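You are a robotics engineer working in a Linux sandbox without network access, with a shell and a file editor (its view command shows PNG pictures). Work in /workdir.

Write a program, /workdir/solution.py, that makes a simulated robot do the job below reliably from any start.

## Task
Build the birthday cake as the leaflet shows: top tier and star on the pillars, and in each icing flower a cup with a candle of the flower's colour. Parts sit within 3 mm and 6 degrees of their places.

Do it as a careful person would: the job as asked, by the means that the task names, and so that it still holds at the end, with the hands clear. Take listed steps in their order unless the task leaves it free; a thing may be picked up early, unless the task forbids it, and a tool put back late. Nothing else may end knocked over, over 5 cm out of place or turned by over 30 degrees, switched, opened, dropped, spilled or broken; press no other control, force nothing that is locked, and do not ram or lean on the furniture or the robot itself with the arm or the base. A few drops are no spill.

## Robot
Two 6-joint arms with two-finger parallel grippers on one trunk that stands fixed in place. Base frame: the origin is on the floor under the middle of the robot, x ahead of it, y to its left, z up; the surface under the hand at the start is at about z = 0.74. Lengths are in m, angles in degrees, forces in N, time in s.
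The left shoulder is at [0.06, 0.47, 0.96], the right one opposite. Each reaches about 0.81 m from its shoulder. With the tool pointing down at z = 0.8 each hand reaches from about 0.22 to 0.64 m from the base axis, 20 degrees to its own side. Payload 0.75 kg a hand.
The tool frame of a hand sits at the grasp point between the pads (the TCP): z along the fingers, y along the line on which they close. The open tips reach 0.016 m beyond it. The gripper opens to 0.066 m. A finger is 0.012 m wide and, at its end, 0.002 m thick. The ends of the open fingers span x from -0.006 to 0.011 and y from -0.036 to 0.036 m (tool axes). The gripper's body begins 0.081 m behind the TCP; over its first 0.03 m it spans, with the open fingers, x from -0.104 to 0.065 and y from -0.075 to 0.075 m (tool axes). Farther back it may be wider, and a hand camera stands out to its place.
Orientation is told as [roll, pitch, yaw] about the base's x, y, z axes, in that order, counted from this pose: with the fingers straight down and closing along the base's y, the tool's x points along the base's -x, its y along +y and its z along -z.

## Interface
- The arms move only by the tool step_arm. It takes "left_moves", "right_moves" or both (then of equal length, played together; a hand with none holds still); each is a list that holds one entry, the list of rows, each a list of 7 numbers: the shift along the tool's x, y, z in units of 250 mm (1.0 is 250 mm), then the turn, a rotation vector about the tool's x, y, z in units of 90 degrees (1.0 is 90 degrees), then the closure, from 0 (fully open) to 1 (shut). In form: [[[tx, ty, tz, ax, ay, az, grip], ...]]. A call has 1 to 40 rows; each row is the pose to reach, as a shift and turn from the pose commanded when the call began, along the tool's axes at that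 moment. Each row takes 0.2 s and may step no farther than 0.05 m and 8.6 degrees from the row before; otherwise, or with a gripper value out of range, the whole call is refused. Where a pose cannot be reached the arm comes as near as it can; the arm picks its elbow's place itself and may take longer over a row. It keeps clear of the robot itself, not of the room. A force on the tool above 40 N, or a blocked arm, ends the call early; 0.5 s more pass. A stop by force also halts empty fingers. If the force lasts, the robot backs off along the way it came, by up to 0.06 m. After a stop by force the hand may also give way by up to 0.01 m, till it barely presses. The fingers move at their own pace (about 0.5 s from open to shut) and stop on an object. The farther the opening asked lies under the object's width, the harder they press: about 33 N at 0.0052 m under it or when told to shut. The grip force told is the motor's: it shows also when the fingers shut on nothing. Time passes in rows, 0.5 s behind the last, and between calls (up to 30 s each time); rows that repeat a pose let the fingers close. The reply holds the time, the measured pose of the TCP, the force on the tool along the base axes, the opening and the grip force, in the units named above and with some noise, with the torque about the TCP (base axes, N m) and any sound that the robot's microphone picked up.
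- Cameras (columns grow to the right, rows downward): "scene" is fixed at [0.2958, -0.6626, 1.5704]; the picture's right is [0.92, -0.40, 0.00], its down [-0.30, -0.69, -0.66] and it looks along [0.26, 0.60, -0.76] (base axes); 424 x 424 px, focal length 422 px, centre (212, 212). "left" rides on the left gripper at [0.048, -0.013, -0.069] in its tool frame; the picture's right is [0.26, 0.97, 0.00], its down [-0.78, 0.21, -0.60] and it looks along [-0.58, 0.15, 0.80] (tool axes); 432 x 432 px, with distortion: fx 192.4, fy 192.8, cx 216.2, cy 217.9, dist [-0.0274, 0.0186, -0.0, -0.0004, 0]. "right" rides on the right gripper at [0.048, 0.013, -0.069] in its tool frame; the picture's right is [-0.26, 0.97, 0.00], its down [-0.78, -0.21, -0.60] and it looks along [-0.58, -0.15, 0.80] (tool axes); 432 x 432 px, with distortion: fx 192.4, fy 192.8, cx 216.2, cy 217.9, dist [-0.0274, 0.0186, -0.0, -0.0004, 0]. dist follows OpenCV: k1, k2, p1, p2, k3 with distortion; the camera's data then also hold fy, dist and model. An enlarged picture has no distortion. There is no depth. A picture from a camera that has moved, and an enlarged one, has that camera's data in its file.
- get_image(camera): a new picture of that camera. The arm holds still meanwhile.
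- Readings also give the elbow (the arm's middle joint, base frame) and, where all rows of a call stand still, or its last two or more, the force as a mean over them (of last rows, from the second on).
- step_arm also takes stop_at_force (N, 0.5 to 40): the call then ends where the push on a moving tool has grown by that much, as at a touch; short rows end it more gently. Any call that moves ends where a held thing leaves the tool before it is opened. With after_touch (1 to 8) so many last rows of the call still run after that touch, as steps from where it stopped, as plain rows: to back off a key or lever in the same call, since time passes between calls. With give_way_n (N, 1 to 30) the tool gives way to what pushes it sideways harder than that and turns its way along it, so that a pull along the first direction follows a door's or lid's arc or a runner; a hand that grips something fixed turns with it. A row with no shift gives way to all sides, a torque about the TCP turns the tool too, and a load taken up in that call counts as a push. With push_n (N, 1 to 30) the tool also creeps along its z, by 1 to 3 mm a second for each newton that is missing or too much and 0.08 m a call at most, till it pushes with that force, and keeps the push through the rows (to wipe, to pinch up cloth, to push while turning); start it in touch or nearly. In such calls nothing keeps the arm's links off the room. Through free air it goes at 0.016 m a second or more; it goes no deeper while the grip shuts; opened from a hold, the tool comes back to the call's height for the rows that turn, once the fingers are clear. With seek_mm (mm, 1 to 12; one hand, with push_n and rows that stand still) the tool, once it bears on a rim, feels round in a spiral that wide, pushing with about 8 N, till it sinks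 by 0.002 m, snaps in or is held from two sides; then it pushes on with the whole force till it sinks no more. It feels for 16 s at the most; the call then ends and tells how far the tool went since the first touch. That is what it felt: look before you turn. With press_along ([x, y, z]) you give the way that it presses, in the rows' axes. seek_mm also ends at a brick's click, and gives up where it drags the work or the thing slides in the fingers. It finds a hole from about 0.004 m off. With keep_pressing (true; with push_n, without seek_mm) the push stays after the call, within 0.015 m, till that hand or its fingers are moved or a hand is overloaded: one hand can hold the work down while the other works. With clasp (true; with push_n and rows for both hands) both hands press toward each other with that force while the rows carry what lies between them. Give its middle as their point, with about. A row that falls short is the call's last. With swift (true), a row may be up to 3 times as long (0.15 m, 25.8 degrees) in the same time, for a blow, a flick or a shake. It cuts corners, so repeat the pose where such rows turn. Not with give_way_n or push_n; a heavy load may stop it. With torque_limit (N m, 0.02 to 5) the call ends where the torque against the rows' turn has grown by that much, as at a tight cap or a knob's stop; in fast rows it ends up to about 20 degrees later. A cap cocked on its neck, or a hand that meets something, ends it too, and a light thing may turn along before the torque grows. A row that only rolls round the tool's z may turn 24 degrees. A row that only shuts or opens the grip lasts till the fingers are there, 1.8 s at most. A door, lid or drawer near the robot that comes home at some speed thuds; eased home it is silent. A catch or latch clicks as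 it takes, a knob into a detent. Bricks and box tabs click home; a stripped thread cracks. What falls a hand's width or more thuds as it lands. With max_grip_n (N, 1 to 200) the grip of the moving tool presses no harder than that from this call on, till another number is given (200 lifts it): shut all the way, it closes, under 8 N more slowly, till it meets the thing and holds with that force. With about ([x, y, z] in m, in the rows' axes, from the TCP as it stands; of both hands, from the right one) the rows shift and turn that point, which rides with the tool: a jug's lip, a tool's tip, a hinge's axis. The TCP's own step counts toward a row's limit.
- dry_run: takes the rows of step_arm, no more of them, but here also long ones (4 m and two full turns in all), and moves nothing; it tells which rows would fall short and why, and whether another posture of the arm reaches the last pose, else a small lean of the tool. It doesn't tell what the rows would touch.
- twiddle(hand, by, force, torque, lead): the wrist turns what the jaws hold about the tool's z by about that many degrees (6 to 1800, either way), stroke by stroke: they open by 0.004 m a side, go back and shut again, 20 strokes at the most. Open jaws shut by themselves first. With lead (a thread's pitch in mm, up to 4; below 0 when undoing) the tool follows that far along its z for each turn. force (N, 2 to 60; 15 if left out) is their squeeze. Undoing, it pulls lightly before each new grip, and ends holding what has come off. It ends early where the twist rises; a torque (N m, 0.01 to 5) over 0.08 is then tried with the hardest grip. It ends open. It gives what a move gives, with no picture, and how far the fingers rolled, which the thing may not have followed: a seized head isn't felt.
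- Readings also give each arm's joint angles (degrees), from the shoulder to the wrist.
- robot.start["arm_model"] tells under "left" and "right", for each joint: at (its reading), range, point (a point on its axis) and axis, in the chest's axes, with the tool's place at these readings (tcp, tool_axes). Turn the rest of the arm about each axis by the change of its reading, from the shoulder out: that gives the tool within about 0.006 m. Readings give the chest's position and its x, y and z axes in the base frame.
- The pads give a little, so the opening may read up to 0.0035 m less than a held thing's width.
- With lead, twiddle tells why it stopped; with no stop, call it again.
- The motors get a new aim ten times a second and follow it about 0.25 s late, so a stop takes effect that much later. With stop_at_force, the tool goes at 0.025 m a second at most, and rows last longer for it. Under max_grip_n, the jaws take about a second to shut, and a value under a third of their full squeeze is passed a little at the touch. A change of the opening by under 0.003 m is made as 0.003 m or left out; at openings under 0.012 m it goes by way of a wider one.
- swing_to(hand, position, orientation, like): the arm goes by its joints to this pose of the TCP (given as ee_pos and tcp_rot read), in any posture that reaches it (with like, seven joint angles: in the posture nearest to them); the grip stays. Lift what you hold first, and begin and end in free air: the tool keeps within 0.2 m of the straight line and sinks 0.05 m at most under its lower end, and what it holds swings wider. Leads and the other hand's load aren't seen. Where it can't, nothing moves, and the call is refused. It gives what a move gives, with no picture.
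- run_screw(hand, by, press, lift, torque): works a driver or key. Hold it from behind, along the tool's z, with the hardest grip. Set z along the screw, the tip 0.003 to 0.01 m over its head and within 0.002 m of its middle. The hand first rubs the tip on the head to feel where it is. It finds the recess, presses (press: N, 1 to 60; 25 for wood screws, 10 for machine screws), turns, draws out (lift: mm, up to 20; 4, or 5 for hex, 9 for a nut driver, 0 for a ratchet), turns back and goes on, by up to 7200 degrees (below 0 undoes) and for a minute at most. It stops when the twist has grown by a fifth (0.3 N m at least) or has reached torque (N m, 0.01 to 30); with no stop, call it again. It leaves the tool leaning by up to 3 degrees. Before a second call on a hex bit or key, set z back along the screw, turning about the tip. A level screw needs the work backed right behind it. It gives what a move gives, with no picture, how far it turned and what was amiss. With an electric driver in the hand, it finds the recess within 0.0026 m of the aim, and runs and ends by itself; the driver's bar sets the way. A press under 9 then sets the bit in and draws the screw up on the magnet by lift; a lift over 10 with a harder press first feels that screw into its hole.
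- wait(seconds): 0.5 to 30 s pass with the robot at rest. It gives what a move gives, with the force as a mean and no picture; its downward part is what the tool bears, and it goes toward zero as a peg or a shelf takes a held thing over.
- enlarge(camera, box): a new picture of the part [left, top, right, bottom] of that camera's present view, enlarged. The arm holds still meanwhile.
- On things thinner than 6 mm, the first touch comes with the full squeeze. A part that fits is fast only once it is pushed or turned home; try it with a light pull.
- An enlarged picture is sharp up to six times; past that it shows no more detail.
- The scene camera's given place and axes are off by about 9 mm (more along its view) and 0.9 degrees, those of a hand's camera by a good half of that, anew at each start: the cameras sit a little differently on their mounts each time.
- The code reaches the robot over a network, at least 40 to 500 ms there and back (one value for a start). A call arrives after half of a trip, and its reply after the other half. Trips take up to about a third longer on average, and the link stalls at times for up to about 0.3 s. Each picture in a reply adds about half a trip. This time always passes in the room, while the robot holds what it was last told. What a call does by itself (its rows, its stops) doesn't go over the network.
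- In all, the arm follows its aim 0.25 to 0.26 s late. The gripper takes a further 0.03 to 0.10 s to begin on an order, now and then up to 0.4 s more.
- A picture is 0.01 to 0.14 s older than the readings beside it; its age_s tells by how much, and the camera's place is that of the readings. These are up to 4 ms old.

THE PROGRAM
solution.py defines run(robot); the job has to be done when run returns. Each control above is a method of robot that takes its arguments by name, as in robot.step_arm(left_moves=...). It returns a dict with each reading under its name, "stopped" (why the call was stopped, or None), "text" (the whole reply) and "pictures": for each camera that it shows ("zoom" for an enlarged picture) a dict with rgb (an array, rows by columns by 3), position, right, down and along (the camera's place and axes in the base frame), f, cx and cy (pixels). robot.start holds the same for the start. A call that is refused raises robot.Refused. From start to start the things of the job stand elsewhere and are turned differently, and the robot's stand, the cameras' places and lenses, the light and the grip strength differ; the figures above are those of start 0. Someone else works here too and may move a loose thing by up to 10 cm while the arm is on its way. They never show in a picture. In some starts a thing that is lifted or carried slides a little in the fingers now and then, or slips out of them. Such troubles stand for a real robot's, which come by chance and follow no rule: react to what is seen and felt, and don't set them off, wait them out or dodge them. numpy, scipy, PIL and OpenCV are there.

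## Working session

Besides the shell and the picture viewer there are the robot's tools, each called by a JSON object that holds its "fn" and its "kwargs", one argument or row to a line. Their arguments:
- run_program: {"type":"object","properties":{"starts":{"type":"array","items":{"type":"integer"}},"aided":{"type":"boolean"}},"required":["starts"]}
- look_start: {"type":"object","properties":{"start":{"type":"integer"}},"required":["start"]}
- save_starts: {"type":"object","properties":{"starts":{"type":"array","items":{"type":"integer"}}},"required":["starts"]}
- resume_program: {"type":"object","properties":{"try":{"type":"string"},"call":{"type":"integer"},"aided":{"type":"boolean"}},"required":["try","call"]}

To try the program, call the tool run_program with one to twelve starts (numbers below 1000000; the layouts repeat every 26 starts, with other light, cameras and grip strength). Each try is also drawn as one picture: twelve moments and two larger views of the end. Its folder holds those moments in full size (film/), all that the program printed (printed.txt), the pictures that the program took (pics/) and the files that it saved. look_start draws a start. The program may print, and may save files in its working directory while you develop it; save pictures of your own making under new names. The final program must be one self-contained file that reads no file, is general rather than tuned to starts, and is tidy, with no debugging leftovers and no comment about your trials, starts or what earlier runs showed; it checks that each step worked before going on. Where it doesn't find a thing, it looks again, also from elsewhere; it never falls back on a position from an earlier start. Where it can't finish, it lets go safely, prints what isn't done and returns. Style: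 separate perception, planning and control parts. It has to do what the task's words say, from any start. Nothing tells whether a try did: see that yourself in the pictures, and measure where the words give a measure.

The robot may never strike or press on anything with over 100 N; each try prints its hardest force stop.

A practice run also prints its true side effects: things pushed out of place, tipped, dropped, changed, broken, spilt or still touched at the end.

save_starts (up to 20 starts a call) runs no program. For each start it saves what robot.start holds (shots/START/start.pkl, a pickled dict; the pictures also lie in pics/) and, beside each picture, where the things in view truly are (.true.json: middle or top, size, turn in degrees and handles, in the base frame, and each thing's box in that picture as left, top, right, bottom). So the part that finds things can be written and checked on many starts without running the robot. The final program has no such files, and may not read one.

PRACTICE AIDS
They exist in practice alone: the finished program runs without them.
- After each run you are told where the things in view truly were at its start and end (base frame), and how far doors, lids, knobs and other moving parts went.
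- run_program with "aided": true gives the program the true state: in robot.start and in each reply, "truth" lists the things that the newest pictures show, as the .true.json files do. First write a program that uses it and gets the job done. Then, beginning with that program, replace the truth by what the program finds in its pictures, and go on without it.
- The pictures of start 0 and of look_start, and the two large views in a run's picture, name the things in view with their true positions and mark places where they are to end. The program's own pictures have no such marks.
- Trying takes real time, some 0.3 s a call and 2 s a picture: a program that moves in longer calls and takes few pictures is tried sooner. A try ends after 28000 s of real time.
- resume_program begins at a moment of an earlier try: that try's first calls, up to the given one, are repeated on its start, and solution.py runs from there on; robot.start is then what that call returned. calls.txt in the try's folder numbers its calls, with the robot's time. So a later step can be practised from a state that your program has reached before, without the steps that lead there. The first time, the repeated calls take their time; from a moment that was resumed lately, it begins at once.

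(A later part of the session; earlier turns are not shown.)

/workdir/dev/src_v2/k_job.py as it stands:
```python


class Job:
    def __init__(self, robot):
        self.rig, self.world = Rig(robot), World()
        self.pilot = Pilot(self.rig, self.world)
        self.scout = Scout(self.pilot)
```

```bash
cd /workdir; cat src/g_moves.py
```

```text
# ======================================================================================
# Planning: how a part is taken and put, and how the cake is brought within reach
# ======================================================================================

def awkwardness(q):
    """A cost for postures in which the arm is hard to control."""
    return (np.maximum(0, 50 - q[..., 2] / DEG) ** 2 / 400 + np.maximum(0, 35 - q[..., 4] / DEG) ** 2 / 300
            + np.maximum(0, np.abs(q[..., 3]) / DEG - 80) / 60
            + np.maximum(0, np.abs(q[..., 5]) / DEG - 155) / 20)


class Stations:
    """Short paths of tool poses along which an arm might work, with their costs.

    Each pose of a path has its own obstacles. A cost is a lower bound until the room along
    its path is checked; slack is taken off the safety margins.
    """

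    def __init__(self, arm, paths, scenes, opening, slack=0.0):
        self.arm, self.paths, self.scenes, self.opening, self.slack = arm, paths, scenes, opening, slack
        self.q = np.full(paths.shape[:-2] + (6,), np.nan)
        downward = paths[..., 0, 2, 2] < 0.1
        self.q[downward] = arm.kinematics.joints(paths[downward])
        cost = awkwardness(self.q).mean(-1) + length(np.diff(self.q, axis=-2)).sum(-1)
        self.cost, self.checked = np.where(np.isnan(cost), np.inf, cost), np.zeros(cost.shape, bool)

    @classmethod
    def from_above(cls, arm, tools, obstacles, opening, rise, slack=0.0):
        paths = shift(np.outer([0, rise / 2, rise], Z)) @ tools[..., None, :, :]
        return cls(arm, paths, [obstacles] * 3, opening, slack)

    def check(self, merit, count=40):
        """Checks the room at the unchecked stations of least finite merit."""
        merit = np.where(self.checked, np.inf, merit).ravel()
        which = np.argsort(merit)[:min(count, np.isfinite(merit).sum())]
        self.checked.flat[which] = True
        q, least = self.q.reshape(self.cost.size, -1, 6)[which], np.full(len(which), 5 * MM)
        for level, stride in [(0, 11), (0, 1)] + [(level, 3) for level in range(1, q.shape[1])]:
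            left = least >= -self.slack
            if left.any():
                spare = room(self.arm, q[left, level], self.scenes[level], self.opening, 5 * MM, stride)
                least[left] = np.minimum(least[left], spare)
        self.cost.flat[which] += np.where(least < -self.slack, np.inf, (1 - least / (5 * MM)) ** 2)

    def best(self, limit=np.inf, extra=0.0):
        """Index of the cheapest station with room, or None if it costs more than a limit."""
        while (merit := self.cost + extra).min() < limit:
            index = np.unravel_index(merit.argmin(), merit.shape)
            if self.checked[index]:
                return index
            self.check(np.where(merit < limit, merit, np.inf))
        return None


def cheapest(first, second, limit, symmetry=0):
    """The pair of stations in one row that costs least, under a limit: its cost and indices, or None.

    With a symmetry, only columns that lie an equal part of a whole turn apart go together.
    """
    def mates(costs):
        if not symmetry:
            return costs.min(1, keepdims=True)
        return np.tile(costs.reshape(len(costs), symmetry, -1).min(1), symmetry)

    while (total := first.cost + mates(second.cost)).min() < limit:
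        one = np.unravel_index(total.argmin(), total.shape)
        alone = np.full(total.shape, np.inf)
        alone[one] = 0
        other = np.unravel_index((second.cost + mates(alone)).argmin(), second.cost.shape)
        if first.checked[one] and second.checked[other]:
            return total[one], one, other
        for own, partner in ((first, second), (second, first)):
            merit = own.cost + mates(partner.cost)
            if not own.checked.flat[merit.argmin()]:
                own.check(np.where(merit < limit, merit, np.inf))
    return None


class Transfer:
    """How an arm takes a part (a grip, and the tool in the part's frame) and where it goes.

    It goes to a place on the cake or, with none, is laid at the goal to be taken anew.
    """

    def __init__(self, arm, part, grip, grasp, goal, place, cost):
        self.arm, self.part, self.grip, self.grasp = arm, part, grip, grasp
        self.goal, self.place, self.cost = goal, place, cost


class Push:
    """One straight push on the cake's foil with shut fingers: the tool at the touch, and the way."""

    def __init__(self, arm, tool, way):
        self.arm, self.tool, self.way = arm, tool, way


def steepest(poses, grasps):
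    """For each row of grasps and each pose of a part, the tool pose that is most upright."""
    columns = np.einsum("pi,rsi->rps", poses[:, 2, :3], grasps[..., :3, 2]).argmin(-1)
    return poses @ np.take_along_axis(grasps, columns[..., None, None], 1)


def on_its_rest(part):
    """A part's pose, lifted onto the surface under it where it was measured a little too low."""
    sunk = np.array([TABLE_Z, BOARD_TOP, CAKE_TOP]) - apply(part.pose, part.shape.corners)[:, 2].min()
    return shift(Z * sunk[sunk < 3 * MM].max(initial=0.0)) @ part.pose


def laying_poses(world, part):
    """Poses in which a part may be laid on a free spot of a board, or of the table between the arms."""
    kind = part.kind
    x, y = combinations([-0.05, 0.0, 0.05], [-0.09, -0.045, 0.0, 0.045, 0.09])
    spots = [apply(board.pose, np.c_[x, y, 0 * x]) for board in world.named("board")]
    x, y = combinations(np.arange(0.25, 0.42, 0.04), np.arange(-0.12, 0.13, 0.04))
    on_table = np.c_[x, y, 0 * x + TABLE_Z]
    spots.append(on_table[clearance(world.named("board", "cake"), on_table, 0.1) > kind.shape.radius + 0.015])
    spots, others = np.vstack(spots), [thing for thing in world.loose if thing is not part]
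    spots = spots[clearance(others, spots + 0.01 * Z, 0.1) > kind.shape.radius + 0.015]
    lying = shift(-apply(kind.stances[0], kind.shape.centre) * [1, 1, 0]) @ kind.stances[0]
    return (shift(spots)[:, None] @ turn(Z, np.arange(0, 360, 20) * DEG) @ lying).reshape(-1, 4, 4)


FINGERTIP = np.array([PAD_X, 0, 16 * MM])
PUSH_GAP, PUSH_RISE = 0.01, 0.03          # the fingers come down and go up this far from the foil
WITHIN_REACH = np.array([0.41, -0.02])    # where the cake's flowers are easiest for the two arms


class Planner:
    """Chooses the next move for the world as it stands."""

    def __init__(self, arms, world, limit, slack=0.0):
        self.arms, self.world, self.limit, self.slack = arms, world, limit, slack
        self.taking, self.putting = functools.cache(self.taking), functools.cache(self.putting)

    def next_move(self, places):
        """A transfer or a push that helps to fill one of the places, or None."""
        parts = sorted(self.world.parts_for(places[0]), key=lambda part: -self.nearness(part))
        if move := self.direct(places, parts):
            return move
        for arm in sorted(self.arms, key=lambda arm: length(arm.kinematics.shoulder - parts[0].centre)):
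            for grip, row in self.wishes(arm, places):
                if move := next(filter(None, (self.relay(part, arm, grip, row) for part in parts)), None):
                    return move
        return self.push(WITHIN_REACH, 0.06) or self.clear_cake()

    # ---- Transfers

    def taking(self, arm, part, grip):
        tools = on_its_rest(part) @ grip.grasps
        stations = Stations.from_above(
            arm, tools, self.world.around([part]), grip.opening, part.kind.rise, self.slack)
        for failed in self.world.failures:
            off = difference(tools.reshape(-1, 4, 4), failed)
            alike = (length(off[:, :3]) < 8 * MM) & (length(off[:, 3:]) < 20 * DEG)
            stations.cost += 0.8 * alike.reshape(tools.shape[:2])
        stations.cost += grip.cost
        return stations

    def putting(self, arm, place, grip):
        return Stations.from_above(arm, self.world.cake.pose @ place.local @ grip.grasps, self.world.around(),
                                   grip.opening, place.kind.rise, self.slack - 1.5 * MM)

    def nearness(self, part):
        """A bonus for a part that lies in the way of the cake."""
        here = self.world.cake.pose[:2, 3]
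        return 0.8 * (length(part.centre[:2] - np.linspace(here, WITHIN_REACH, 5)).min() < FOIL_RADIUS + 0.06)

    def direct(self, places, parts):
        """The best transfer of one of the parts to one of the places; far pillars come first."""
        best, bound = None, np.inf
        for arm, part, place in itertools.product(self.arms, parts, places):
            goal = self.world.cake.pose @ place.local
            bias = -self.nearness(part) - 25 * (place.name == "pillar") * length(goal[:3, 3] - arm.kinematics.shoulder)
            for grip in part.kind.grips:
                taking = self.taking(arm, part, grip)
                limit = min(self.limit, bound - bias)
                found = taking.cost.min() < limit and cheapest(
                    taking, self.putting(arm, place, grip), limit, part.kind.symmetry)
                if found:
                    cost, one, other = found
                    turned = goal @ turn(Z, grip.sides[other[1]] - grip.sides[one[1]])
                    best, bound = Transfer(arm, part, grip, grip.grasps[one], turned, place, cost), cost + bias
        return best

    def wishes(self, arm, places):
        """Grips, each with a row of its grasps, by which an arm could put in a part that it finds laid down."""
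        kind = places[0].kind
        for place, grip in itertools.product(places, kind.grips[::-1]):
            lean = lean_of(TOOL_DOWN @ steepest(kind.stances[0][None], grip.grasps))
            extra = np.where(lean < 47 * DEG, 0.5 * lean, np.inf)
            if index := self.putting(arm, place, grip).best(self.limit / 2, extra):
                yield grip, index[0]

    def relay(self, part, taker=None, wanted=None, row=None):
        """The best way to lay a part elsewhere: for an arm to take it by a wanted grip, if one is given."""
        kind, obstacles, best, limit = part.kind, self.world.around([part]), None, self.limit + 1.5
        grips = [(arm, grip) for arm in self.arms for grip in kind.grips + kind.other_grips
                 if self.taking(arm, part, grip).best(self.limit)]
        if not grips:
            return None
        poses = laying_poses(self.world, part)
        if taker:
            tools = steepest(poses, wanted.grasps[[row]])[0]
            afterwards = Stations.from_above(taker, tools, obstacles, wanted.opening, kind.rise, self.slack)
            givers = np.min([length(poses[:, :3, 3] - arm.kinematics.shoulder) for arm, _ in grips], axis=0)
            afterwards.check(afterwards.cost + np.maximum(0, givers - 0.6) * 10, 200)
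            costs = np.where(afterwards.checked, afterwards.cost, np.inf)
        else:
            costs = np.where(poses[:, 2, 3] > BOARD_TOP - 2 * MM, 0.0, np.inf)
        poses, costs = poses[costs < self.limit / 2], costs[costs < self.limit / 2]
        for arm, grip in grips if len(poses) else ():
            tools = steepest(poses, grip.grasps)
            laying = Stations.from_above(arm, shift(2 * MM * Z) @ tools, obstacles, grip.opening, kind.rise)
            laying.cost += costs
            if found := cheapest(self.taking(arm, part, grip), laying, limit):
                limit, one, other = found
                goal = tools[other] @ inverse(grip.grasps[one])
                best = Transfer(arm, part, grip, grip.grasps[one], goal, None, limit)
        return best

    def onward(self, arm, places, planned=None):
        """The best way on for a held part: to one of the places, with little turning of the hand."""
        part, offers = arm.load, []
        for place in places:
            seat, symmetry = self.world.seat(place), part.kind.symmetry
            turns = SIDES[::len(SIDES) // symmetry] if symmetry else SIDES
            first = 0 if symmetry else yaw_of(part.pose if planned is None else planned) - yaw_of(seat)
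            goals = seat @ turn(Z, first + turns)
            stations = Stations.from_above(arm, goals @ inverse(arm.hold), self.world.around(),
                                           arm.grip.opening, part.kind.rise, self.slack)
            away = np.nan_to_num(travel_time(stations.q[:, -1], arm.q))
            if index := stations.best(self.limit, 4 * np.minimum(away, 0.1) + 0.3 * away):
                offers.append(Transfer(arm, part, arm.grip, None, goals[index], place, stations.cost[index]))
        return min(offers, key=lambda offer: offer.cost, default=None)

    def setting_down(self, arm):
        """The best way to lay a held part down anywhere, from as low as the hand can go."""
        part = arm.load
        grasps = turn(Z, SIDES[::18] if part.name == "star" else SIDES) @ inverse(arm.hold)
        tools = steepest(laying_poses(self.world, part), grasps[None])[0]
        for drop in (0.002, 0.01, 0.025):
            stations = Stations.from_above(arm, shift(drop * Z) @ tools, self.world.around(),
                                           arm.grip.opening, part.kind.rise, self.slack)
            if index := stations.best(self.limit):
                goal = shift((drop - 0.002) * Z) @ tools[index] @ arm.hold
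                return Transfer(arm, part, arm.grip, None, goal, None, stations.cost[index])
        return None

    def clear_cake(self):
        """A transfer that takes a part out of the cake's way, or None."""
        return next(filter(None, (self.relay(part) for part in self.world.loose
                                  if self.nearness(part) and part.centre[2] < BOARD_TOP)), None)

    # ---- Pushes

    def push(self, target, longest):
        """The push that brings the cake nearest to a point, or None."""
        here, others = self.world.cake.pose[:3, 3] * [1, 1, 0], self.world.fixtures + self.world.loose
        distances = np.arange(0, longest + MM, 0.01)
        ways = apply(turn(Z, np.arange(0, 360, 10) * DEG), np.outer(distances, X))
        spare = clearance(others, (here + ways)[:, :, None] + circle(FOIL_RADIUS, (TABLE_Z + 6 * MM) * Z)).min(2)
        free = np.minimum.accumulate(spare >= np.minimum(spare[:, :1] - 0.5 * MM, 4 * MM + 0.1 * distances), 1)
        gains = free * (length(target[:2] - here[:2]) - length(target[:2] - (here + ways)[..., :2]))
        for heading in np.argsort(-gains.max(1))[:(gains.max(1) > 4 * MM).sum()]:
            way = ways[heading, gains[heading].argmax()]
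            offers = [(stations.cost[index], Push(stations.arm, stations.paths[index][0], way))
                      for stations in (self.pushing(arm, way) for arm in self.arms)
                      if (index := stations.best(self.limit))]
            if offers:
                return min(offers, key=lambda offer: offer[0])[1]
        return None

    def pushing(self, arm, way):
        """Stations at which the shut fingertips push the cake's foil along a way."""
        cake, ahead = self.world.cake.pose, unit(way)
        veer, tilt, spin = combinations(
            np.arange(-75, 76, 15) * DEG, np.arange(25, 61, 5) * DEG, np.arange(4) * 90 * DEG)
        touch = cake[:3, 3] * [1, 1, 0] - ahead * (FOIL_RADIUS + 2 * MM) + (TABLE_Z + 6 * MM) * Z
        tools = shift(touch) @ tool_attitude(bearing(way) + veer, tilt, spin) @ shift(-FINGERTIP)
        back, up, none = -PUSH_GAP * ahead, PUSH_RISE * Z, np.zeros(3)
        offsets, scenes = [], []
        for moved, aside in ((none, none), (way / 2, none), (way, none), (none, back), (none, back + up), (way, back + up)):
            offsets.append(moved + aside)
            scenes.append([Thing("icing", ICING, thing.pose) if thing.name == "cake" and not aside.any() else thing
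                           for thing in self.world.around(cake=shift(moved) @ cake)])
        stations = Stations(arm, shift(np.array(offsets)) @ tools[:, None], scenes, 1 * MM)
        stations.cost = np.nan_to_num(awkwardness(stations.q).max(-1), nan=np.inf, posinf=np.inf) + 0.2 * veer ** 2
        return stations


def easiest(arms, world, question):
    """The first answer to a question from planners that put up with more and more."""
    for limit, slack in ((2.2, 0.0), (3.5, 1.5 * MM), (7.0, 3.5 * MM)):
        if answer := question(Planner(arms, world, limit, slack)):
            return answer
    raise Trouble("no move was found that has room")
```

```bash
cd /workdir; cat src/h_control.py
```

```text
# ======================================================================================
# Control: the arms with their soft, sticking joints, and their cameras
# ======================================================================================

class Lost(Trouble):
    """A part is not where it was, in the fingers or on the table."""

    def __init__(self, part, message, fallen=True):
        super().__init__(f"a {part.name} {message}")
        self.part, self.fallen = part, fallen


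class Arm:
    """What is known of one arm: its readings, what it was last told, and what it holds."""

    def __init__(self, hand, readings):
        self.hand, self.kinematics = hand, Kinematics(hand)
        self.home = np.array([-10 if hand == "left" else 10, -15, 92, 0, 88, 0]) * DEG
        self.q, self.closure, self.squeeze = None, 0.0, 200
        self.load, self.hold = None, None    # a held part, and its pose in the tool frame
        self.grip = None                     # how it is held
        self.camera_offsets = []             # of the camera's told place from the readings
        self.lens = readings["pictures"][hand]
        self.update(readings)
        self.guess_command()

    def update(self, readings):
        told = Rotation.from_euler("xyz", readings[f"{self.hand}_tcp_rot"], degrees=True).as_matrix()
        tool = make_pose(told, readings[f"{self.hand}_ee_pos"]) @ TOOL_DOWN
        self.q = self.kinematics.read(readings[f"{self.hand}_joint angles"], tool)
        self.opening = readings[f"{self.hand}_opening"]

    def guess_command(self):
        """After a stop the command is not known exactly; the next journey sets it anew."""
        self.command = self.kinematics.nominal(self.q - self.kinematics.friction(self.q).mean(0))
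        self.sure, self.band_errors = False, np.zeros((2, 6))

    @property
    def tool(self):
        return self.kinematics.tool(self.q)

    @property
    def aim(self):
        return self.kinematics.nominal_joints(self.command)

    def postures(self, tools):
        """Joint readings for tool poses, even a little outside the working ranges."""
        q = self.kinematics.nominal_joints(inverse(self.kinematics.base()) @ np.array(tools))
        if np.isnan(q).any():
            raise Trouble(f"the {self.hand} arm cannot reach so far")
        return q - self.kinematics.errors[:6]

    def band(self, q):
        return [edge + error for edge, error in zip(self.kinematics.friction(q), self.band_errors)]

    def learn_band(self, moved):
        """A joint that has just moved rests at the trailing edge of its friction band."""
        off, (low, high) = self.q - self.aim, self.band(self.q)
        trailing = [(moved > 0.08 * DEG) & (2 * off < low + high), (moved < -0.08 * DEG) & (2 * off > low + high)]
        trust = np.where([off < low, off > high], 0.8, 0.4 * np.array(trailing))
        self.band_errors = np.clip(self.band_errors + trust * (off - [low, high]), -1.5 * DEG, 1.5 * DEG)
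        if np.abs(moved).max() > 8 * DEG:
            self.band_errors *= 0.3

    def aims_for(self, postures):
        """Aims that draw the joints through the postures in spite of weight and friction."""
        postures = np.vstack([self.q, postures])
        low, high = self.band(postures)
        shares = [np.clip((self.q - self.aim - low[0]) / (high[0] - low[0]), 0, 1)]
        for step in np.diff(postures, axis=0):
            shares.append(np.clip(shares[-1] - step / (0.1 * DEG), 0, 1))
        return (postures - low - np.array(shares) * (high - low))[1:]

    def command_for(self, point, goal):
        """The command, shifted but not turned, that brings a point of the tool towards a goal."""
        probes = np.vstack([np.zeros(3), np.eye(3) * MM])
        aims = self.kinematics.nominal_joints(shift(probes) @ self.command)
        places = apply(self.kinematics.tool(self.q + np.vstack([np.zeros(6), np.eye(6) * 1e-4])), point)
        by_shift, by_joint = (aims[1:] - aims[0]).T / MM, (places[1:] - places[0]).T / 1e-4
        off, (low, high), step = self.q - aims[0], self.band(self.q), np.zeros(3)
        for _ in range(30):
            pulled = off - by_shift @ step
            moved = np.clip(pulled, np.minimum(low, off), np.maximum(high, off)) - pulled
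            step += 0.6 * (goal - places[0] - by_joint @ moved)
        if not np.isfinite(step).all():
            raise Trouble(f"the {self.hand} arm is at the end of its reach")
        return shift(step) @ self.command

    def true_camera(self, told):
        """The true pose of the camera for the pose that a picture is told with."""
        return self.kinematics.tool(self.joints_at(told)) @ self.kinematics.eye()

    def joints_at(self, told):
        offset = np.median(self.camera_offsets, axis=0)
        return self.kinematics.nominal_joints(shift(-offset) @ told @ inverse(self.kinematics.mount))


def told_pose(picture):
    axes = np.array([picture["right"], picture["down"], picture["along"]]).T
    return make_pose(Rotation.from_matrix(axes).as_matrix(), picture["position"])


class Rig:
    """Moves the arms and takes their pictures."""

    def __init__(self, robot):
        self.robot = robot
        self.arms = [Arm(hand, robot.start) for hand in HANDS]
        self.moves = 0

    def other(self, arm):
        return self.arms[arm is self.arms[0]]

    def call(self, name, **arguments):
        try:
            reply = getattr(self.robot, name)(**arguments)
        except self.robot.Refused as refusal:
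            raise Trouble(f"{name} was refused: {refusal}") from None
        if "left_ee_pos" in reply:
            self.moves += 1
            for arm in self.arms:
                arm.update(reply)
                if arm.load:
                    arm.load.pose = arm.tool @ arm.hold
        return reply

    def play(self, commands, **options):
        """Sends rows of commanded poses, given for one arm or, equally many, for both."""
        for first in range(0, len(next(iter(commands.values()))), 40):
            moves, before = {}, {arm: arm.q for arm in commands}
            for arm, poses in commands.items():
                poses = np.array(poses[first:first + 40])
                steps = difference(inverse(arm.command) @ poses, np.eye(4)) / np.repeat([0.25, np.pi / 2], 3)
                moves[f"{arm.hand}_moves"] = [np.c_[steps, [arm.closure] * len(steps)].tolist()]
            reply = self.call("step_arm", **moves, **options)
            for arm, poses in commands.items():
                arm.command = poses[first:first + 40][-1]
                arm.learn_band(arm.q - before[arm])
                if reply["stopped"]:
                    arm.guess_command()
            for arm in self.arms:
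                if arm.load and not arm.grip.is_met_at(arm.opening, 0.3):
                    part, arm.load = arm.load, None
                    raise Lost(part, "slipped out of the fingers")
            if reply["stopped"]:
                raise Trouble(f"the arm was stopped: {reply['stopped']}")

    def rows(self, arm, postures, pace):
        """Commanded poses that lead through the postures at a pace (metres a row)."""
        aims = np.vstack([arm.aim, arm.aims_for(postures)])
        aims = np.vstack([np.linspace(a, b, 4, endpoint=False) for a, b in zip(aims, aims[1:])] + [aims[-1]])
        poses = arm.kinematics.nominal(aims)
        steps = difference(poses[1:], poses[:-1])
        effort = np.max([length(steps[:, :3]) / pace, length(steps[:, 3:]) / (8 * DEG),
                         np.abs(np.diff(aims, axis=0)).max(1) / (12 * DEG)], axis=0)
        effort = np.r_[0, np.cumsum(effort + 1e-9)]
        at = np.linspace(0, effort[-1], int(effort[-1]) + 2)[1:]
        return list(arm.kinematics.nominal(np.stack([np.interp(at, effort, a) for a in aims.T], -1)))

    def travel(self, arm, waypoints):
        """Goes through free air, evenly by the joints from each posture to the next."""
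        self.resume(arm)
        for goal in waypoints:
            self.play({arm: self.rows(arm, np.linspace(arm.q, goal, 12)[1:], 0.045)})

    def resume(self, arm):
        """Makes the command known again by naming a pose where the arm stands."""
        if not arm.sure:
            aim = arm.q - arm.kinematics.friction(arm.q).mean(0)
            pose = arm.kinematics.nominal(aim)
            angles = Rotation.from_matrix((pose @ TOOL_DOWN)[:3, :3]).as_euler("xyz", degrees=True)
            self.call("swing_to", hand=arm.hand, position=pose[:3, 3].tolist(), orientation=angles.tolist(),
                      like=np.insert(np.degrees(aim * arm.kinematics.signs), 2, 0).tolist())
            arm.command, arm.sure = pose, True

    def line(self, arm, goal, pace=0.012):
        """Moves the tool straight to a pose."""
        start = arm.tool
        way = difference(goal, start)
        shares = np.linspace(0, 1, int(length(way[:3]) / 0.004) + 3)[1:]
        self.play({arm: self.rows(arm, arm.postures([nudged(start, way * s) for s in shares]), pace)})

    def lift(self, arm, height, pace=0.012):
        self.line(arm, shift(height * Z) @ arm.tool, pace)

    def creep(self, arm, point, goal):
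        """One fine step that brings a point of the tool towards a goal; returns where it is then."""
        way = arm.command_for(point, goal)[:3, 3] - arm.command[:3, 3]
        count = int(length(way) / 0.006) + 1
        self.play({arm: [shift(way * (n + 1) / count) @ arm.command for n in range(count)]})
        return apply(arm.tool, point)

    def feed(self, arm, point, goal, stride, ahead=-Z, lag_limit=4 * MM):
        """Feeds a point of the tool ahead to a goal, steering sideways; returns the way that is left.

        The joints never turn back. A tool that falls behind is bearing on something, and ends it.
        """
        left, lag = (goal - apply(arm.tool, point)) @ ahead, 0.0
        for _ in range(40):
            if left < 0.6 * MM or lag > lag_limit:
                break
            step, before = min(left, np.clip(left / 2, 2 * MM, stride)), left
            here = self.creep(arm, point, goal - (left - step) * ahead)
            left = (goal - here) @ ahead
            lag = max(0.0, lag + step - 1.3 * (before - left))
            LOG('   down', (here - goal) / MM, lag / MM)
        return left

    def lower(self, arm, point, goal):
        """Comes down on a tool pose from above; returns the height that is left."""
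        height = (arm.tool - goal)[2, 3]
        for sunk in (0.007, 0.014):
            self.line(arm, shift((height - sunk) * Z) @ goal)
        return self.feed(arm, point, apply(goal, point), 0.01)

    def centre(self, arm, point, goal, tolerance):
        """Steers a point of the tool over a goal, sinking as little as it can."""
        for _ in range(6):
            here = apply(arm.tool, point)
            if length((here - goal)[:2]) < tolerance or here[2] < goal[2] + 1 * MM:
                break
            here = self.creep(arm, point, np.r_[goal[:2], here[2] - 0.4 * MM])
            LOG('   centre', (here - goal) / MM)
        return length((apply(arm.tool, point) - goal)[:2])

    def open(self, arm, opening):
        arm.load, arm.closure = None, float(np.clip(1 - opening / FULL_OPENING, 0, 1))
        self.play({arm: [arm.command] * 2})

    def shut(self, arm, squeeze=200):
        options = {"max_grip_n": squeeze} if squeeze != arm.squeeze else {}
        arm.closure, arm.squeeze = 1.0, squeeze
        self.play({arm: [arm.command] * 2}, **options)

    def picture(self, arm, target=None, radius=0.0):
        """A view from an arm's camera: the whole of it, or enlarged round a ball."""
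        if target is None:
            picture = self.call("get_image", camera=arm.hand)["pictures"][arm.hand]
        else:
            whole = View(arm.lens, arm.tool @ arm.kinematics.eye())
            pixels = whole.project(target + radius * np.vstack([whole.pose[:3, :2].T, -whole.pose[:3, :2].T]))
            half = np.clip(np.ptp(pixels, axis=0).max() / 2, 36, whole.size.min() / 2)
            middle = np.clip(pixels.mean(0), half, whole.size - half)
            box = np.rint(np.r_[middle - half, middle + half]).astype(int).tolist()
            picture = self.call("enlarge", camera=arm.hand, box=box)["pictures"]["zoom"]
        told = told_pose(picture)
        arm.camera_offsets.append(told[:3, 3] - (arm.kinematics.nominal(arm.q) @ arm.kinematics.mount)[:3, 3])
        hands = [thing for a in self.arms for thing in arm_things(a) if thing.name != "load"]
        view = View(picture, arm.true_camera(told), (arm.hand, self.moves), hands)
        view.told = told
        return view
```

```bash
cd /workdir; cat src/i_scout.py src/j_handling.py src/k_job.py
```

```text
# ======================================================================================
# The job: getting about, and looking for things
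# ======================================================================================

class CakeMoved(Trouble):
    """The cake is not where it was."""


class Pilot:
    """Leads the arms through the free room."""

    def __init__(self, rig, world):
        self.rig, self.world = rig, world

    def obstacles(self, arm):
        return self.world.around() + self.world.unseen + arm_things(self.rig.other(arm))

    def go(self, arm, goal):
        """Goes to a posture; the other arm makes way if it has to."""
        if np.abs(goal - arm.q).max() > 1 * DEG:
            try:
                way = route(arm, goal, self.obstacles(arm))
            except Trouble:
                other = self.rig.other(arm)
                self.rig.travel(other, route(other, other.home, self.obstacles(other)))
                way = route(arm, goal, self.obstacles(arm))
            self.rig.travel(arm, way)

    def go_home(self, arm):
        self.go(arm, arm.home)

    def hover(self, arm, tool, height):
        self.go(arm, arm.postures(shift(height * Z) @ tool))

    def face(self, arm, target, distances):
        """Brings the camera to look steeply down at a point."""
        q, eyes = viewpoints(arm, target, distances)
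        cost = travel_time(q, arm.q) + 2 * np.maximum(0, 0.8 - unit(eyes - target)[:, 2])
        for best in first_with_room(arm, q, cost, self.obstacles(arm)):
            return self.go(arm, q[best])
        raise Trouble(f"the {arm.hand} camera cannot be brought to look there")

    def watch(self, arm, points, steepness, other_eyes=(), distances=(0.15, 0.19, 0.24)):
        """Brings the camera to where points show well, and not as they do from other eyes."""
        scenery = self.world.things() + arm_things(self.rig.other(arm))[:3]
        self.go(arm, best_viewpoint(arm, points, distances, steepness, self.obstacles(arm), scenery, other_eyes))

    def nearest_arm(self, point):
        """The arm on the side of a point; the other one is sent out of its way."""
        arm = min(self.rig.arms, key=lambda arm: length(arm.kinematics.shoulder - point))
        self.make_way(arm, point)
        return arm

    def make_way(self, arm, point):
        if length(self.rig.other(arm).tool[:3, 3] - point) < 0.35:
            self.go_home(self.rig.other(arm))


class Scout:
    """Finds the things on the table, and finds them again."""

    def __init__(self, pilot):
        self.pilot, self.rig, self.world = pilot, pilot.rig, pilot.world

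    def calibrate(self):
        """Finds the cake, and learns the errors of both arms by looking at it from all sides."""
        pilot, cake, (left, right) = self.pilot, self.world.cake, self.rig.arms
        calibration = Calibration(self.rig.arms)
        for arm in self.rig.arms:
            self.rig.open(arm, FULL_OPENING)
            pilot.go_home(arm)
        self.search_cake(right, calibration)
        self.world.unseen.append(Thing("backdrop", BACKDROP, shift(X * cake.pose[0, 3])))
        for arm, wanted in ((right, 9), (left, 10), (right, 1)):
            got = 0
            for _ in range(3):
                for q in varied_viewpoints(arm, cake.pose[:3, 3], pilot.obstacles(arm), wanted - got):
                    pilot.go(arm, q)
                    view = self.rig.picture(arm, cake.pose[:3, 3], 0.11)
                    got += self.take_sighting(arm, calibration, view, cake.pose[:3, 3], 0.06)
                if got >= 0.8 * wanted:
                    break
                self.search_cake(arm, calibration)
            else:
                raise Trouble(f"the {arm.hand} arm could not be calibrated")
            LOG('calibrated', arm.hand, got, len(calibration.cakes))
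            pilot.go_home(arm)
        self.world.cake_home = cake.pose[:3, 3].copy()

    def search_cake(self, arm, calibration):
        for x, y in ((0.42, -0.1), (0.54, -0.08), (0.45, 0.08), (0.45, -0.28), (0.32, 0.0), (0.62, 0.1)):
            target = np.array([x, y, CAKE_TOP])
            self.pilot.face(arm, target, (0.3, 0.36))
            if self.take_sighting(arm, calibration, self.rig.picture(arm), target, 0.25):
                return
        raise Trouble("the cake was not found")

    def take_sighting(self, arm, calibration, view, around, spread):
        cake = self.world.cake
        match, rough = cake_by_colour([view], around, spread)
        guess = sight_cake(view, facing_like(rough, cake.pose)) if match > 0.35 else None
        if guess:
            earlier = sum(sighting[0] is arm for sighting in calibration.sightings)
            allowed = max(0.012, 0.05 - 0.01 * earlier)
            moved = cake.pose is None or length(guess.thing.pose[:3, 3] - cake.pose[:3, 3]) > allowed
            calibration.add(arm, view, guess, moved)
            cake.pose = calibration.solve()
        return guess is not None

    def overview(self, middle, spread, distances, count):
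        """Views from above of a square of the table."""
        middle, views = np.r_[middle[:2], BOARD_TOP], []
        arm = self.pilot.nearest_arm(middle)
        for q in covering_viewpoints(arm, middle, spread, distances, self.pilot.obstacles(arm), count):
            self.pilot.go(arm, q)
            views.append(self.rig.picture(arm))
        LOG('overview', *views)
        return views

    def survey(self, distances=(0.26, 0.33), fallen=False):
        """Looks over the table on both sides of the cake, and examines what may be a missing part."""
        world, views = self.world, []
        for side in (1, -1):
            views += self.overview(world.cake.pose[:3, 3] + 0.32 * side * Y, 0.24, distances, 5)
        if not world.named("board"):
            world.fixtures += find_fixtures(views, world.cake)
            LOG('fixtures', *[f.name for f in world.fixtures[2:]])
        if world.named("leaflet"):
            world.unseen = [thing for thing in world.unseen if thing.name != "backdrop"]
        for step in sorted(world.steps, key=lambda step: -step[0].kind.shape.radius):
            if world.missing(step[0]) > 0:
                self.gather(step[0], views, (0.15, -0.75), (0.9, 0.75), fallen)

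    def gather(self, place, views, low, high, fallen=False):
        """Examines what looks like a missing part for a place, till none is missing."""
        misses = 0
        for vote, point in candidates(views, self.world, place.name, place.colour, low, high, fallen):
            if self.world.missing(place) <= 0 or misses == 4:
                break
            if clearance(self.world.loose, point) > 2 * MM:
                part = self.examine(place.name, point)
                LOG('examined', place, float(vote), point / MM, part and part.colour, part is not None)
                if part:
                    self.world.loose.append(part)
                misses += part is None

    def examine(self, name, point, spread=0.012):
        """The part that close views from several sides show at a point, or None."""
        kind, world, views = KINDS[name], self.world, []
        arm = self.pilot.nearest_arm(point)
        for steepness in (0.8, 0.7, 0.55, 0.7):
            try:
                self.pilot.watch(arm, point[None] + 5 * MM * Z, steepness, [view.eye for view in views[-2:]])
            except Trouble:
                return None
            views.append(self.rig.picture(arm, point, kind.shape.radius + spread))
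            if len(views) > 1:
                guess = fit_part(name, resting_poses(world, kind, point), views[-3:], world.things(), spread)
                part, middle = guess.thing, apply(guess.thing.pose, kind.middle)
                LOG('  fit', guess)
                if guess.score > 0.68 and length((middle - point)[:2]) < 1.5 * spread:
                    LOG('examine', *views, extra=[part])
                    part.colour = colour_of(part, views) if name == "candle" else None
                    return part if clearance(world.loose, part.centre) > 2 * MM else None
                if guess.score < 0.4:
                    break
                point = middle
        LOG('examine', *views, extra=[part])
        return None

    def locate_cake(self, arm):
        """Finds the cake again, with all that sits on it, after it has been moved."""
        world, views = self.world, []
        for distances, spread in (((0.2, 0.25), 0.03), ((0.28, 0.34), 0.14), ((0.28, 0.34), 0.2), ((0.2, 0.25), 0.2)):
            expected = world.cake.pose
            self.pilot.watch(arm, apply(expected, FLOWERS), 0.85, [view.eye for view in views[-1:]], distances)
            views.append(self.rig.picture(arm, expected[:3, 3], 0.09 + spread))
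            match, rough = cake_by_colour(views[-2:], expected[:3, 3], spread)
            if match > 0.3:
                world.move_cake(facing_like(rough, expected))
                for tolerance in (4 * MM, 1.5 * MM):
                    guess = Guess(world.cake, (4, 4, 0.3), (0.05, 0.05, 4), pivot=world.cake.pose[:3, 3])
                    self.refit([guess], views[-1:], tolerance)
                LOG('cake', float(match), guess, difference(world.cake.pose, expected), views[-1])
                if guess.score > 0.5 and guess.seen > 80:
                    return
                world.move_cake(expected)
        raise Trouble("the cake was not found")

    def refit(self, guesses, views, tolerance):
        """Refines guesses; seated parts that are not among them go along with the cake."""
        world, before = self.world, self.world.cake.pose
        refine(guesses, views, world.things() + [arm.load for arm in self.rig.arms if arm.load], tolerance)
        for part in set(world.seated()) - {guess.thing for guess in guesses}:
            part.pose = world.cake.pose @ inverse(before) @ part.pose

    def confirm(self, arm, part):
        """Checks that a loose part is still where it was seen, and corrects its pose."""
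        view = self.rig.picture(arm, part.centre, part.shape.radius + 8 * MM)
        guess = Guess(Part(part.name, part.pose), (2, 2, 0.5), (0.7, 0.7, 4))
        refine([guess], [view], self.world.around([part]), 2.5 * MM)
        LOG('confirm', guess, guess.departure(), view)
        if guess.seen > 20 and guess.score < 0.55:
            raise Lost(part, "is no longer where it was")
        part.pose = guess.thing.pose

    def measure(self, part, place, guess_for):
        """Measures with both cameras a part and the place for it; guess_for sets up the part's guess."""
        world = self.world
        middle = (part.centre + world.seat(place)[:3, 3]) / 2
        views = [self.rig.picture(arm, middle, max(0.055, part.shape.radius + 0.015)) for arm in self.rig.arms]
        guess = guess_for(views)
        bases = [Guess(world.cake, (1, 1, 0.3), (0.05, 0.05, 0.5), pivot=world.cake.pose[:3, 3])]
        if place.support:
            bases.append(Guess(place.support.part, (1, 1, 0.5), 0.5))
        self.refit([guess] + bases, views, 2 * MM)
        LOG('measure', *[x for g in [guess] + bases for x in (g, g.departure())], *views)
        if sum(base.seen for base in bases) > 40 and all(base.score < 0.35 for base in bases):
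            raise CakeMoved("the cake is no longer where it was")
        return guess

    def measure_held(self, arm, place):
        part = arm.load

        def guess_for(views):
            part.pose = fit_held(part, arm.tool, views, self.world.things()).thing.pose
            return Guess(part, (2, 0.7, 2), (1.5, 4, 1.5), arm.tool[:3, :3], apply(arm.tool, PADS))

        guess = self.measure(part, place, guess_for)
        LOG('slid', difference(part.pose, arm.tool @ arm.hold))
        if guess.score < 0.4:
            raise Trouble(f"the {part.name} does not show well in the fingers")
        arm.hold = inverse(arm.tool) @ part.pose

    def sits(self, place):
        """Whether a place's part is seen to sit as it should."""
        part = place.part
        guess = self.measure(part, place, lambda views: Guess(part, 2, 3))
        off = difference(part.pose, self.world.seat(place))
        twisted = wrap(yaw_of(part.pose) - yaw_of(self.world.cake.pose), 2 * np.pi / (part.kind.symmetry or 1e3))
        LOG('sits', off[:3] / MM, float(lean_of(part.pose) / DEG), float(twisted / DEG))
        return guess.score > 0.45 and length(off[:3]) < 2.5 * MM and max(lean_of(part.pose), abs(twisted)) < 5.5 * DEG

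    def search(self, part):
        """Looks for a part that was lost: where it was last, round about, and all over the table."""
        world, point = self.world, apply(part.pose, part.kind.middle)
        place = next(place for place in world.places if (place.name, place.colour) == (part.name, part.colour))
        if point[2] < BOARD_TOP + 0.04 and (found := self.examine(part.name, point)):
            world.loose.append(found)
        for spread, distances in ((0.13, (0.18, 0.22)), (0.25, (0.24, 0.3))):
            if world.missing(place) > 0:
                views = self.overview(point, spread, distances, 4)
                self.gather(place, views, point[:2] - 1.3 * spread, point[:2] + 1.3 * spread, True)


# ======================================================================================
# The job: handling the parts and the cake
# ======================================================================================

class Handler:
    """Takes the parts, puts them in or lays them down, and pushes the cake."""

    def __init__(self, scout):
        self.scout, self.pilot, self.rig, self.world = scout, scout.pilot, scout.rig, scout.world

    def take(self, transfer):
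        rig, arm, part, grip = self.rig, transfer.arm, transfer.part, transfer.grip
        self.pilot.make_way(arm, part.centre)
        rig.open(arm, grip.opening)
        self.pilot.hover(arm, on_its_rest(part) @ transfer.grasp, part.kind.rise)
        self.scout.confirm(arm, part)
        goal = on_its_rest(part) @ transfer.grasp
        left = rig.lower(arm, PADS, goal)
        if left < 4 * MM:
            rig.shut(arm, part.kind.squeeze)
        LOG('gripped', part.name, difference(arm.tool, goal), arm.opening)
        if left >= 4 * MM or not grip.is_met_at(arm.opening):
            self.world.failures.append(goal)
            self.let_go(arm, grip.opening, part.kind.rise)
            raise Lost(part, "could not be taken")
        self.world.loose.remove(part)
        within_pads = difference(inverse(arm.tool) @ goal, np.eye(4)) * [1, 0, 1, 0, 1, 0]
        arm.load, arm.grip, arm.hold = part, grip, twist(within_pads) @ inverse(transfer.grasp)
        rig.lift(arm, part.kind.rise, 0.008)

    def let_go(self, arm, opening, rise):
        self.rig.open(arm, opening)
        self.rig.lift(arm, rise)

    def lay(self, transfer):
        """Lays the held part down, and sees where it has come to rest."""
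        arm, part = transfer.arm, transfer.part
        tool = shift(1 * MM * Z) @ transfer.goal @ inverse(arm.hold)
        self.pilot.make_way(arm, tool[:3, 3])
        self.pilot.hover(arm, tool, part.kind.rise)
        self.rig.lower(arm, PADS, tool)
        LOG('laid', difference(arm.tool, tool))
        part.pose = shift((transfer.goal - part.pose)[2, 3] * Z) @ part.pose
        pose = part.pose
        self.world.loose.append(part)
        self.let_go(arm, arm.grip.opening, part.kind.rise)
        part.pose = pose
        self.scout.confirm(arm, part)

    def put(self, transfer):
        """Puts the held part in its place, and sees that it sits."""
        arm, part, place = transfer.arm, transfer.part, transfer.place
        turned = self.align(transfer)
        if not self.insert(arm, place, turned):
            self.rig.line(arm, shift(part.kind.rise * Z) @ self.world.seat(place) @ turned @ inverse(arm.hold))
            raise Trouble(f"the {place} did not go in")
        self.rig.open(arm, arm.grip.opening)
        part.pose, place.part = self.world.seat(place) @ turned, part
        self.rig.lift(arm, part.kind.rise)
        if not self.scout.sits(place):
            place.part = None
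            raise Lost(part, "does not sit in its place")

    def align(self, transfer):
        """Brings the held part over its place, seen by both cameras; returns its turn in the place."""
        arm, part, place, rise = transfer.arm, transfer.part, transfer.place, transfer.part.kind.rise
        for _ in range(3):
            turned = turn(Z, yaw_of(transfer.goal) - yaw_of(self.world.cake.pose))
            self.pilot.hover(arm, transfer.goal @ inverse(arm.hold), rise)
            seat = transfer.goal[:3, 3]
            shown = [part.centre + 0.3 * part.shape.radius * Z] if part.name in ("plate", "tier") else [
                seat + (part.kind.depth + part.shape.corners[:, 2].min()) * Z + height * Z for height in (0.005, 0.015, 0.03)]
            own_eye = (arm.tool @ arm.kinematics.eye())[:3, 3]
            self.pilot.watch(self.rig.other(arm), np.array(shown), 0.5, [own_eye], (0.17, 0.21, 0.26, 0.32))
            self.scout.measure_held(arm, place)
            planned = self.world.seat(place) @ turned
            transfer = easiest(self.rig.arms, self.world, lambda planner: planner.onward(arm, [place], planned))
            change = difference(shift(rise * Z) @ transfer.goal, part.pose)
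            if length(change[:3]) < 10 * MM and length(change[3:]) < 8 * DEG:
                return turn(Z, yaw_of(transfer.goal) - yaw_of(self.world.cake.pose))
        raise Trouble(f"the {part.name} could not be brought over its place")

    def insert(self, arm, place, turned):
        """Feeds the held part down into its place; returns whether it went in."""
        rig, part, depth = self.rig, arm.load, place.kind.depth

        def over_seat(height):
            return shift(height * Z) @ self.world.seat(place) @ turned

        for gap in (0.013, 0.009):
            rig.line(arm, over_seat(depth + gap) @ inverse(arm.hold))
        self.scout.measure_held(arm, place)
        LOG('aligned', difference(part.pose, over_seat(depth + gap)))
        if lean_of(part.pose) > 4 * DEG:
            return False
        tip = part.shape.corners[:, 2].min() * Z
        point = apply(arm.hold, tip)
        rig.feed(arm, point, apply(over_seat(depth + 4 * MM), tip), 0.003)
        if rig.centre(arm, point, apply(over_seat(depth), tip), 0.5 * MM) > 1.2 * MM:
            return False
        left = rig.feed(arm, point, apply(over_seat(-1 * MM), tip), 0.004) - 1 * MM
        LOG('in', left / MM, difference(part.pose, over_seat(0)))
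        return left < 0.45 * depth

    def push(self, push):
        """Slides the cake by its foil, and sees where it has got to."""
        rig, arm, ahead, cake = self.rig, push.arm, unit(push.way), self.world.cake
        back = shift(-PUSH_GAP * ahead)
        self.pilot.go_home(rig.other(arm))
        rig.shut(arm)
        self.pilot.hover(arm, back @ push.tool, PUSH_RISE)
        if rig.lower(arm, FINGERTIP, back @ push.tool) < 3 * MM:
            left = rig.feed(arm, FINGERTIP, apply(push.tool, FINGERTIP) + push.way, 0.012, ahead, 0.015)
            self.world.move_cake(shift(ahead * max(0.0, length(push.way) - left - 2 * MM)) @ cake.pose)
            rig.line(arm, back @ arm.tool)
        rig.lift(arm, PUSH_RISE)
        rig.open(arm, FULL_OPENING)
        self.scout.locate_cake(arm)


class Job:
    """Builds the cake move by move, and gets over setbacks."""

    MOVES, SETBACKS = 110, 40

    def __init__(self, robot):
        self.rig, self.world = Rig(robot), World()
        self.pilot = Pilot(self.rig, self.world)
        self.scout = Scout(self.pilot)
        self.handler = Handler(self.scout)

    def plan(self, question):
        return easiest(self.rig.arms, self.world, question)

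    def carry_out(self, move):
        if isinstance(move, Push):
            LOG('PUSH', move.arm.hand, move.way / MM)
            return self.handler.push(move)
        LOG('TRANSFER', move.arm.hand, move.part.name, move.part.centre / MM, move.place, move.goal[:3, 3] / MM, float(move.cost),
            (move.part.kind.grips + move.part.kind.other_grips).index(move.grip))
        if not move.arm.load:
            self.handler.take(move)
        if move.place:
            self.handler.put(move)
        else:
            self.handler.lay(move)
```

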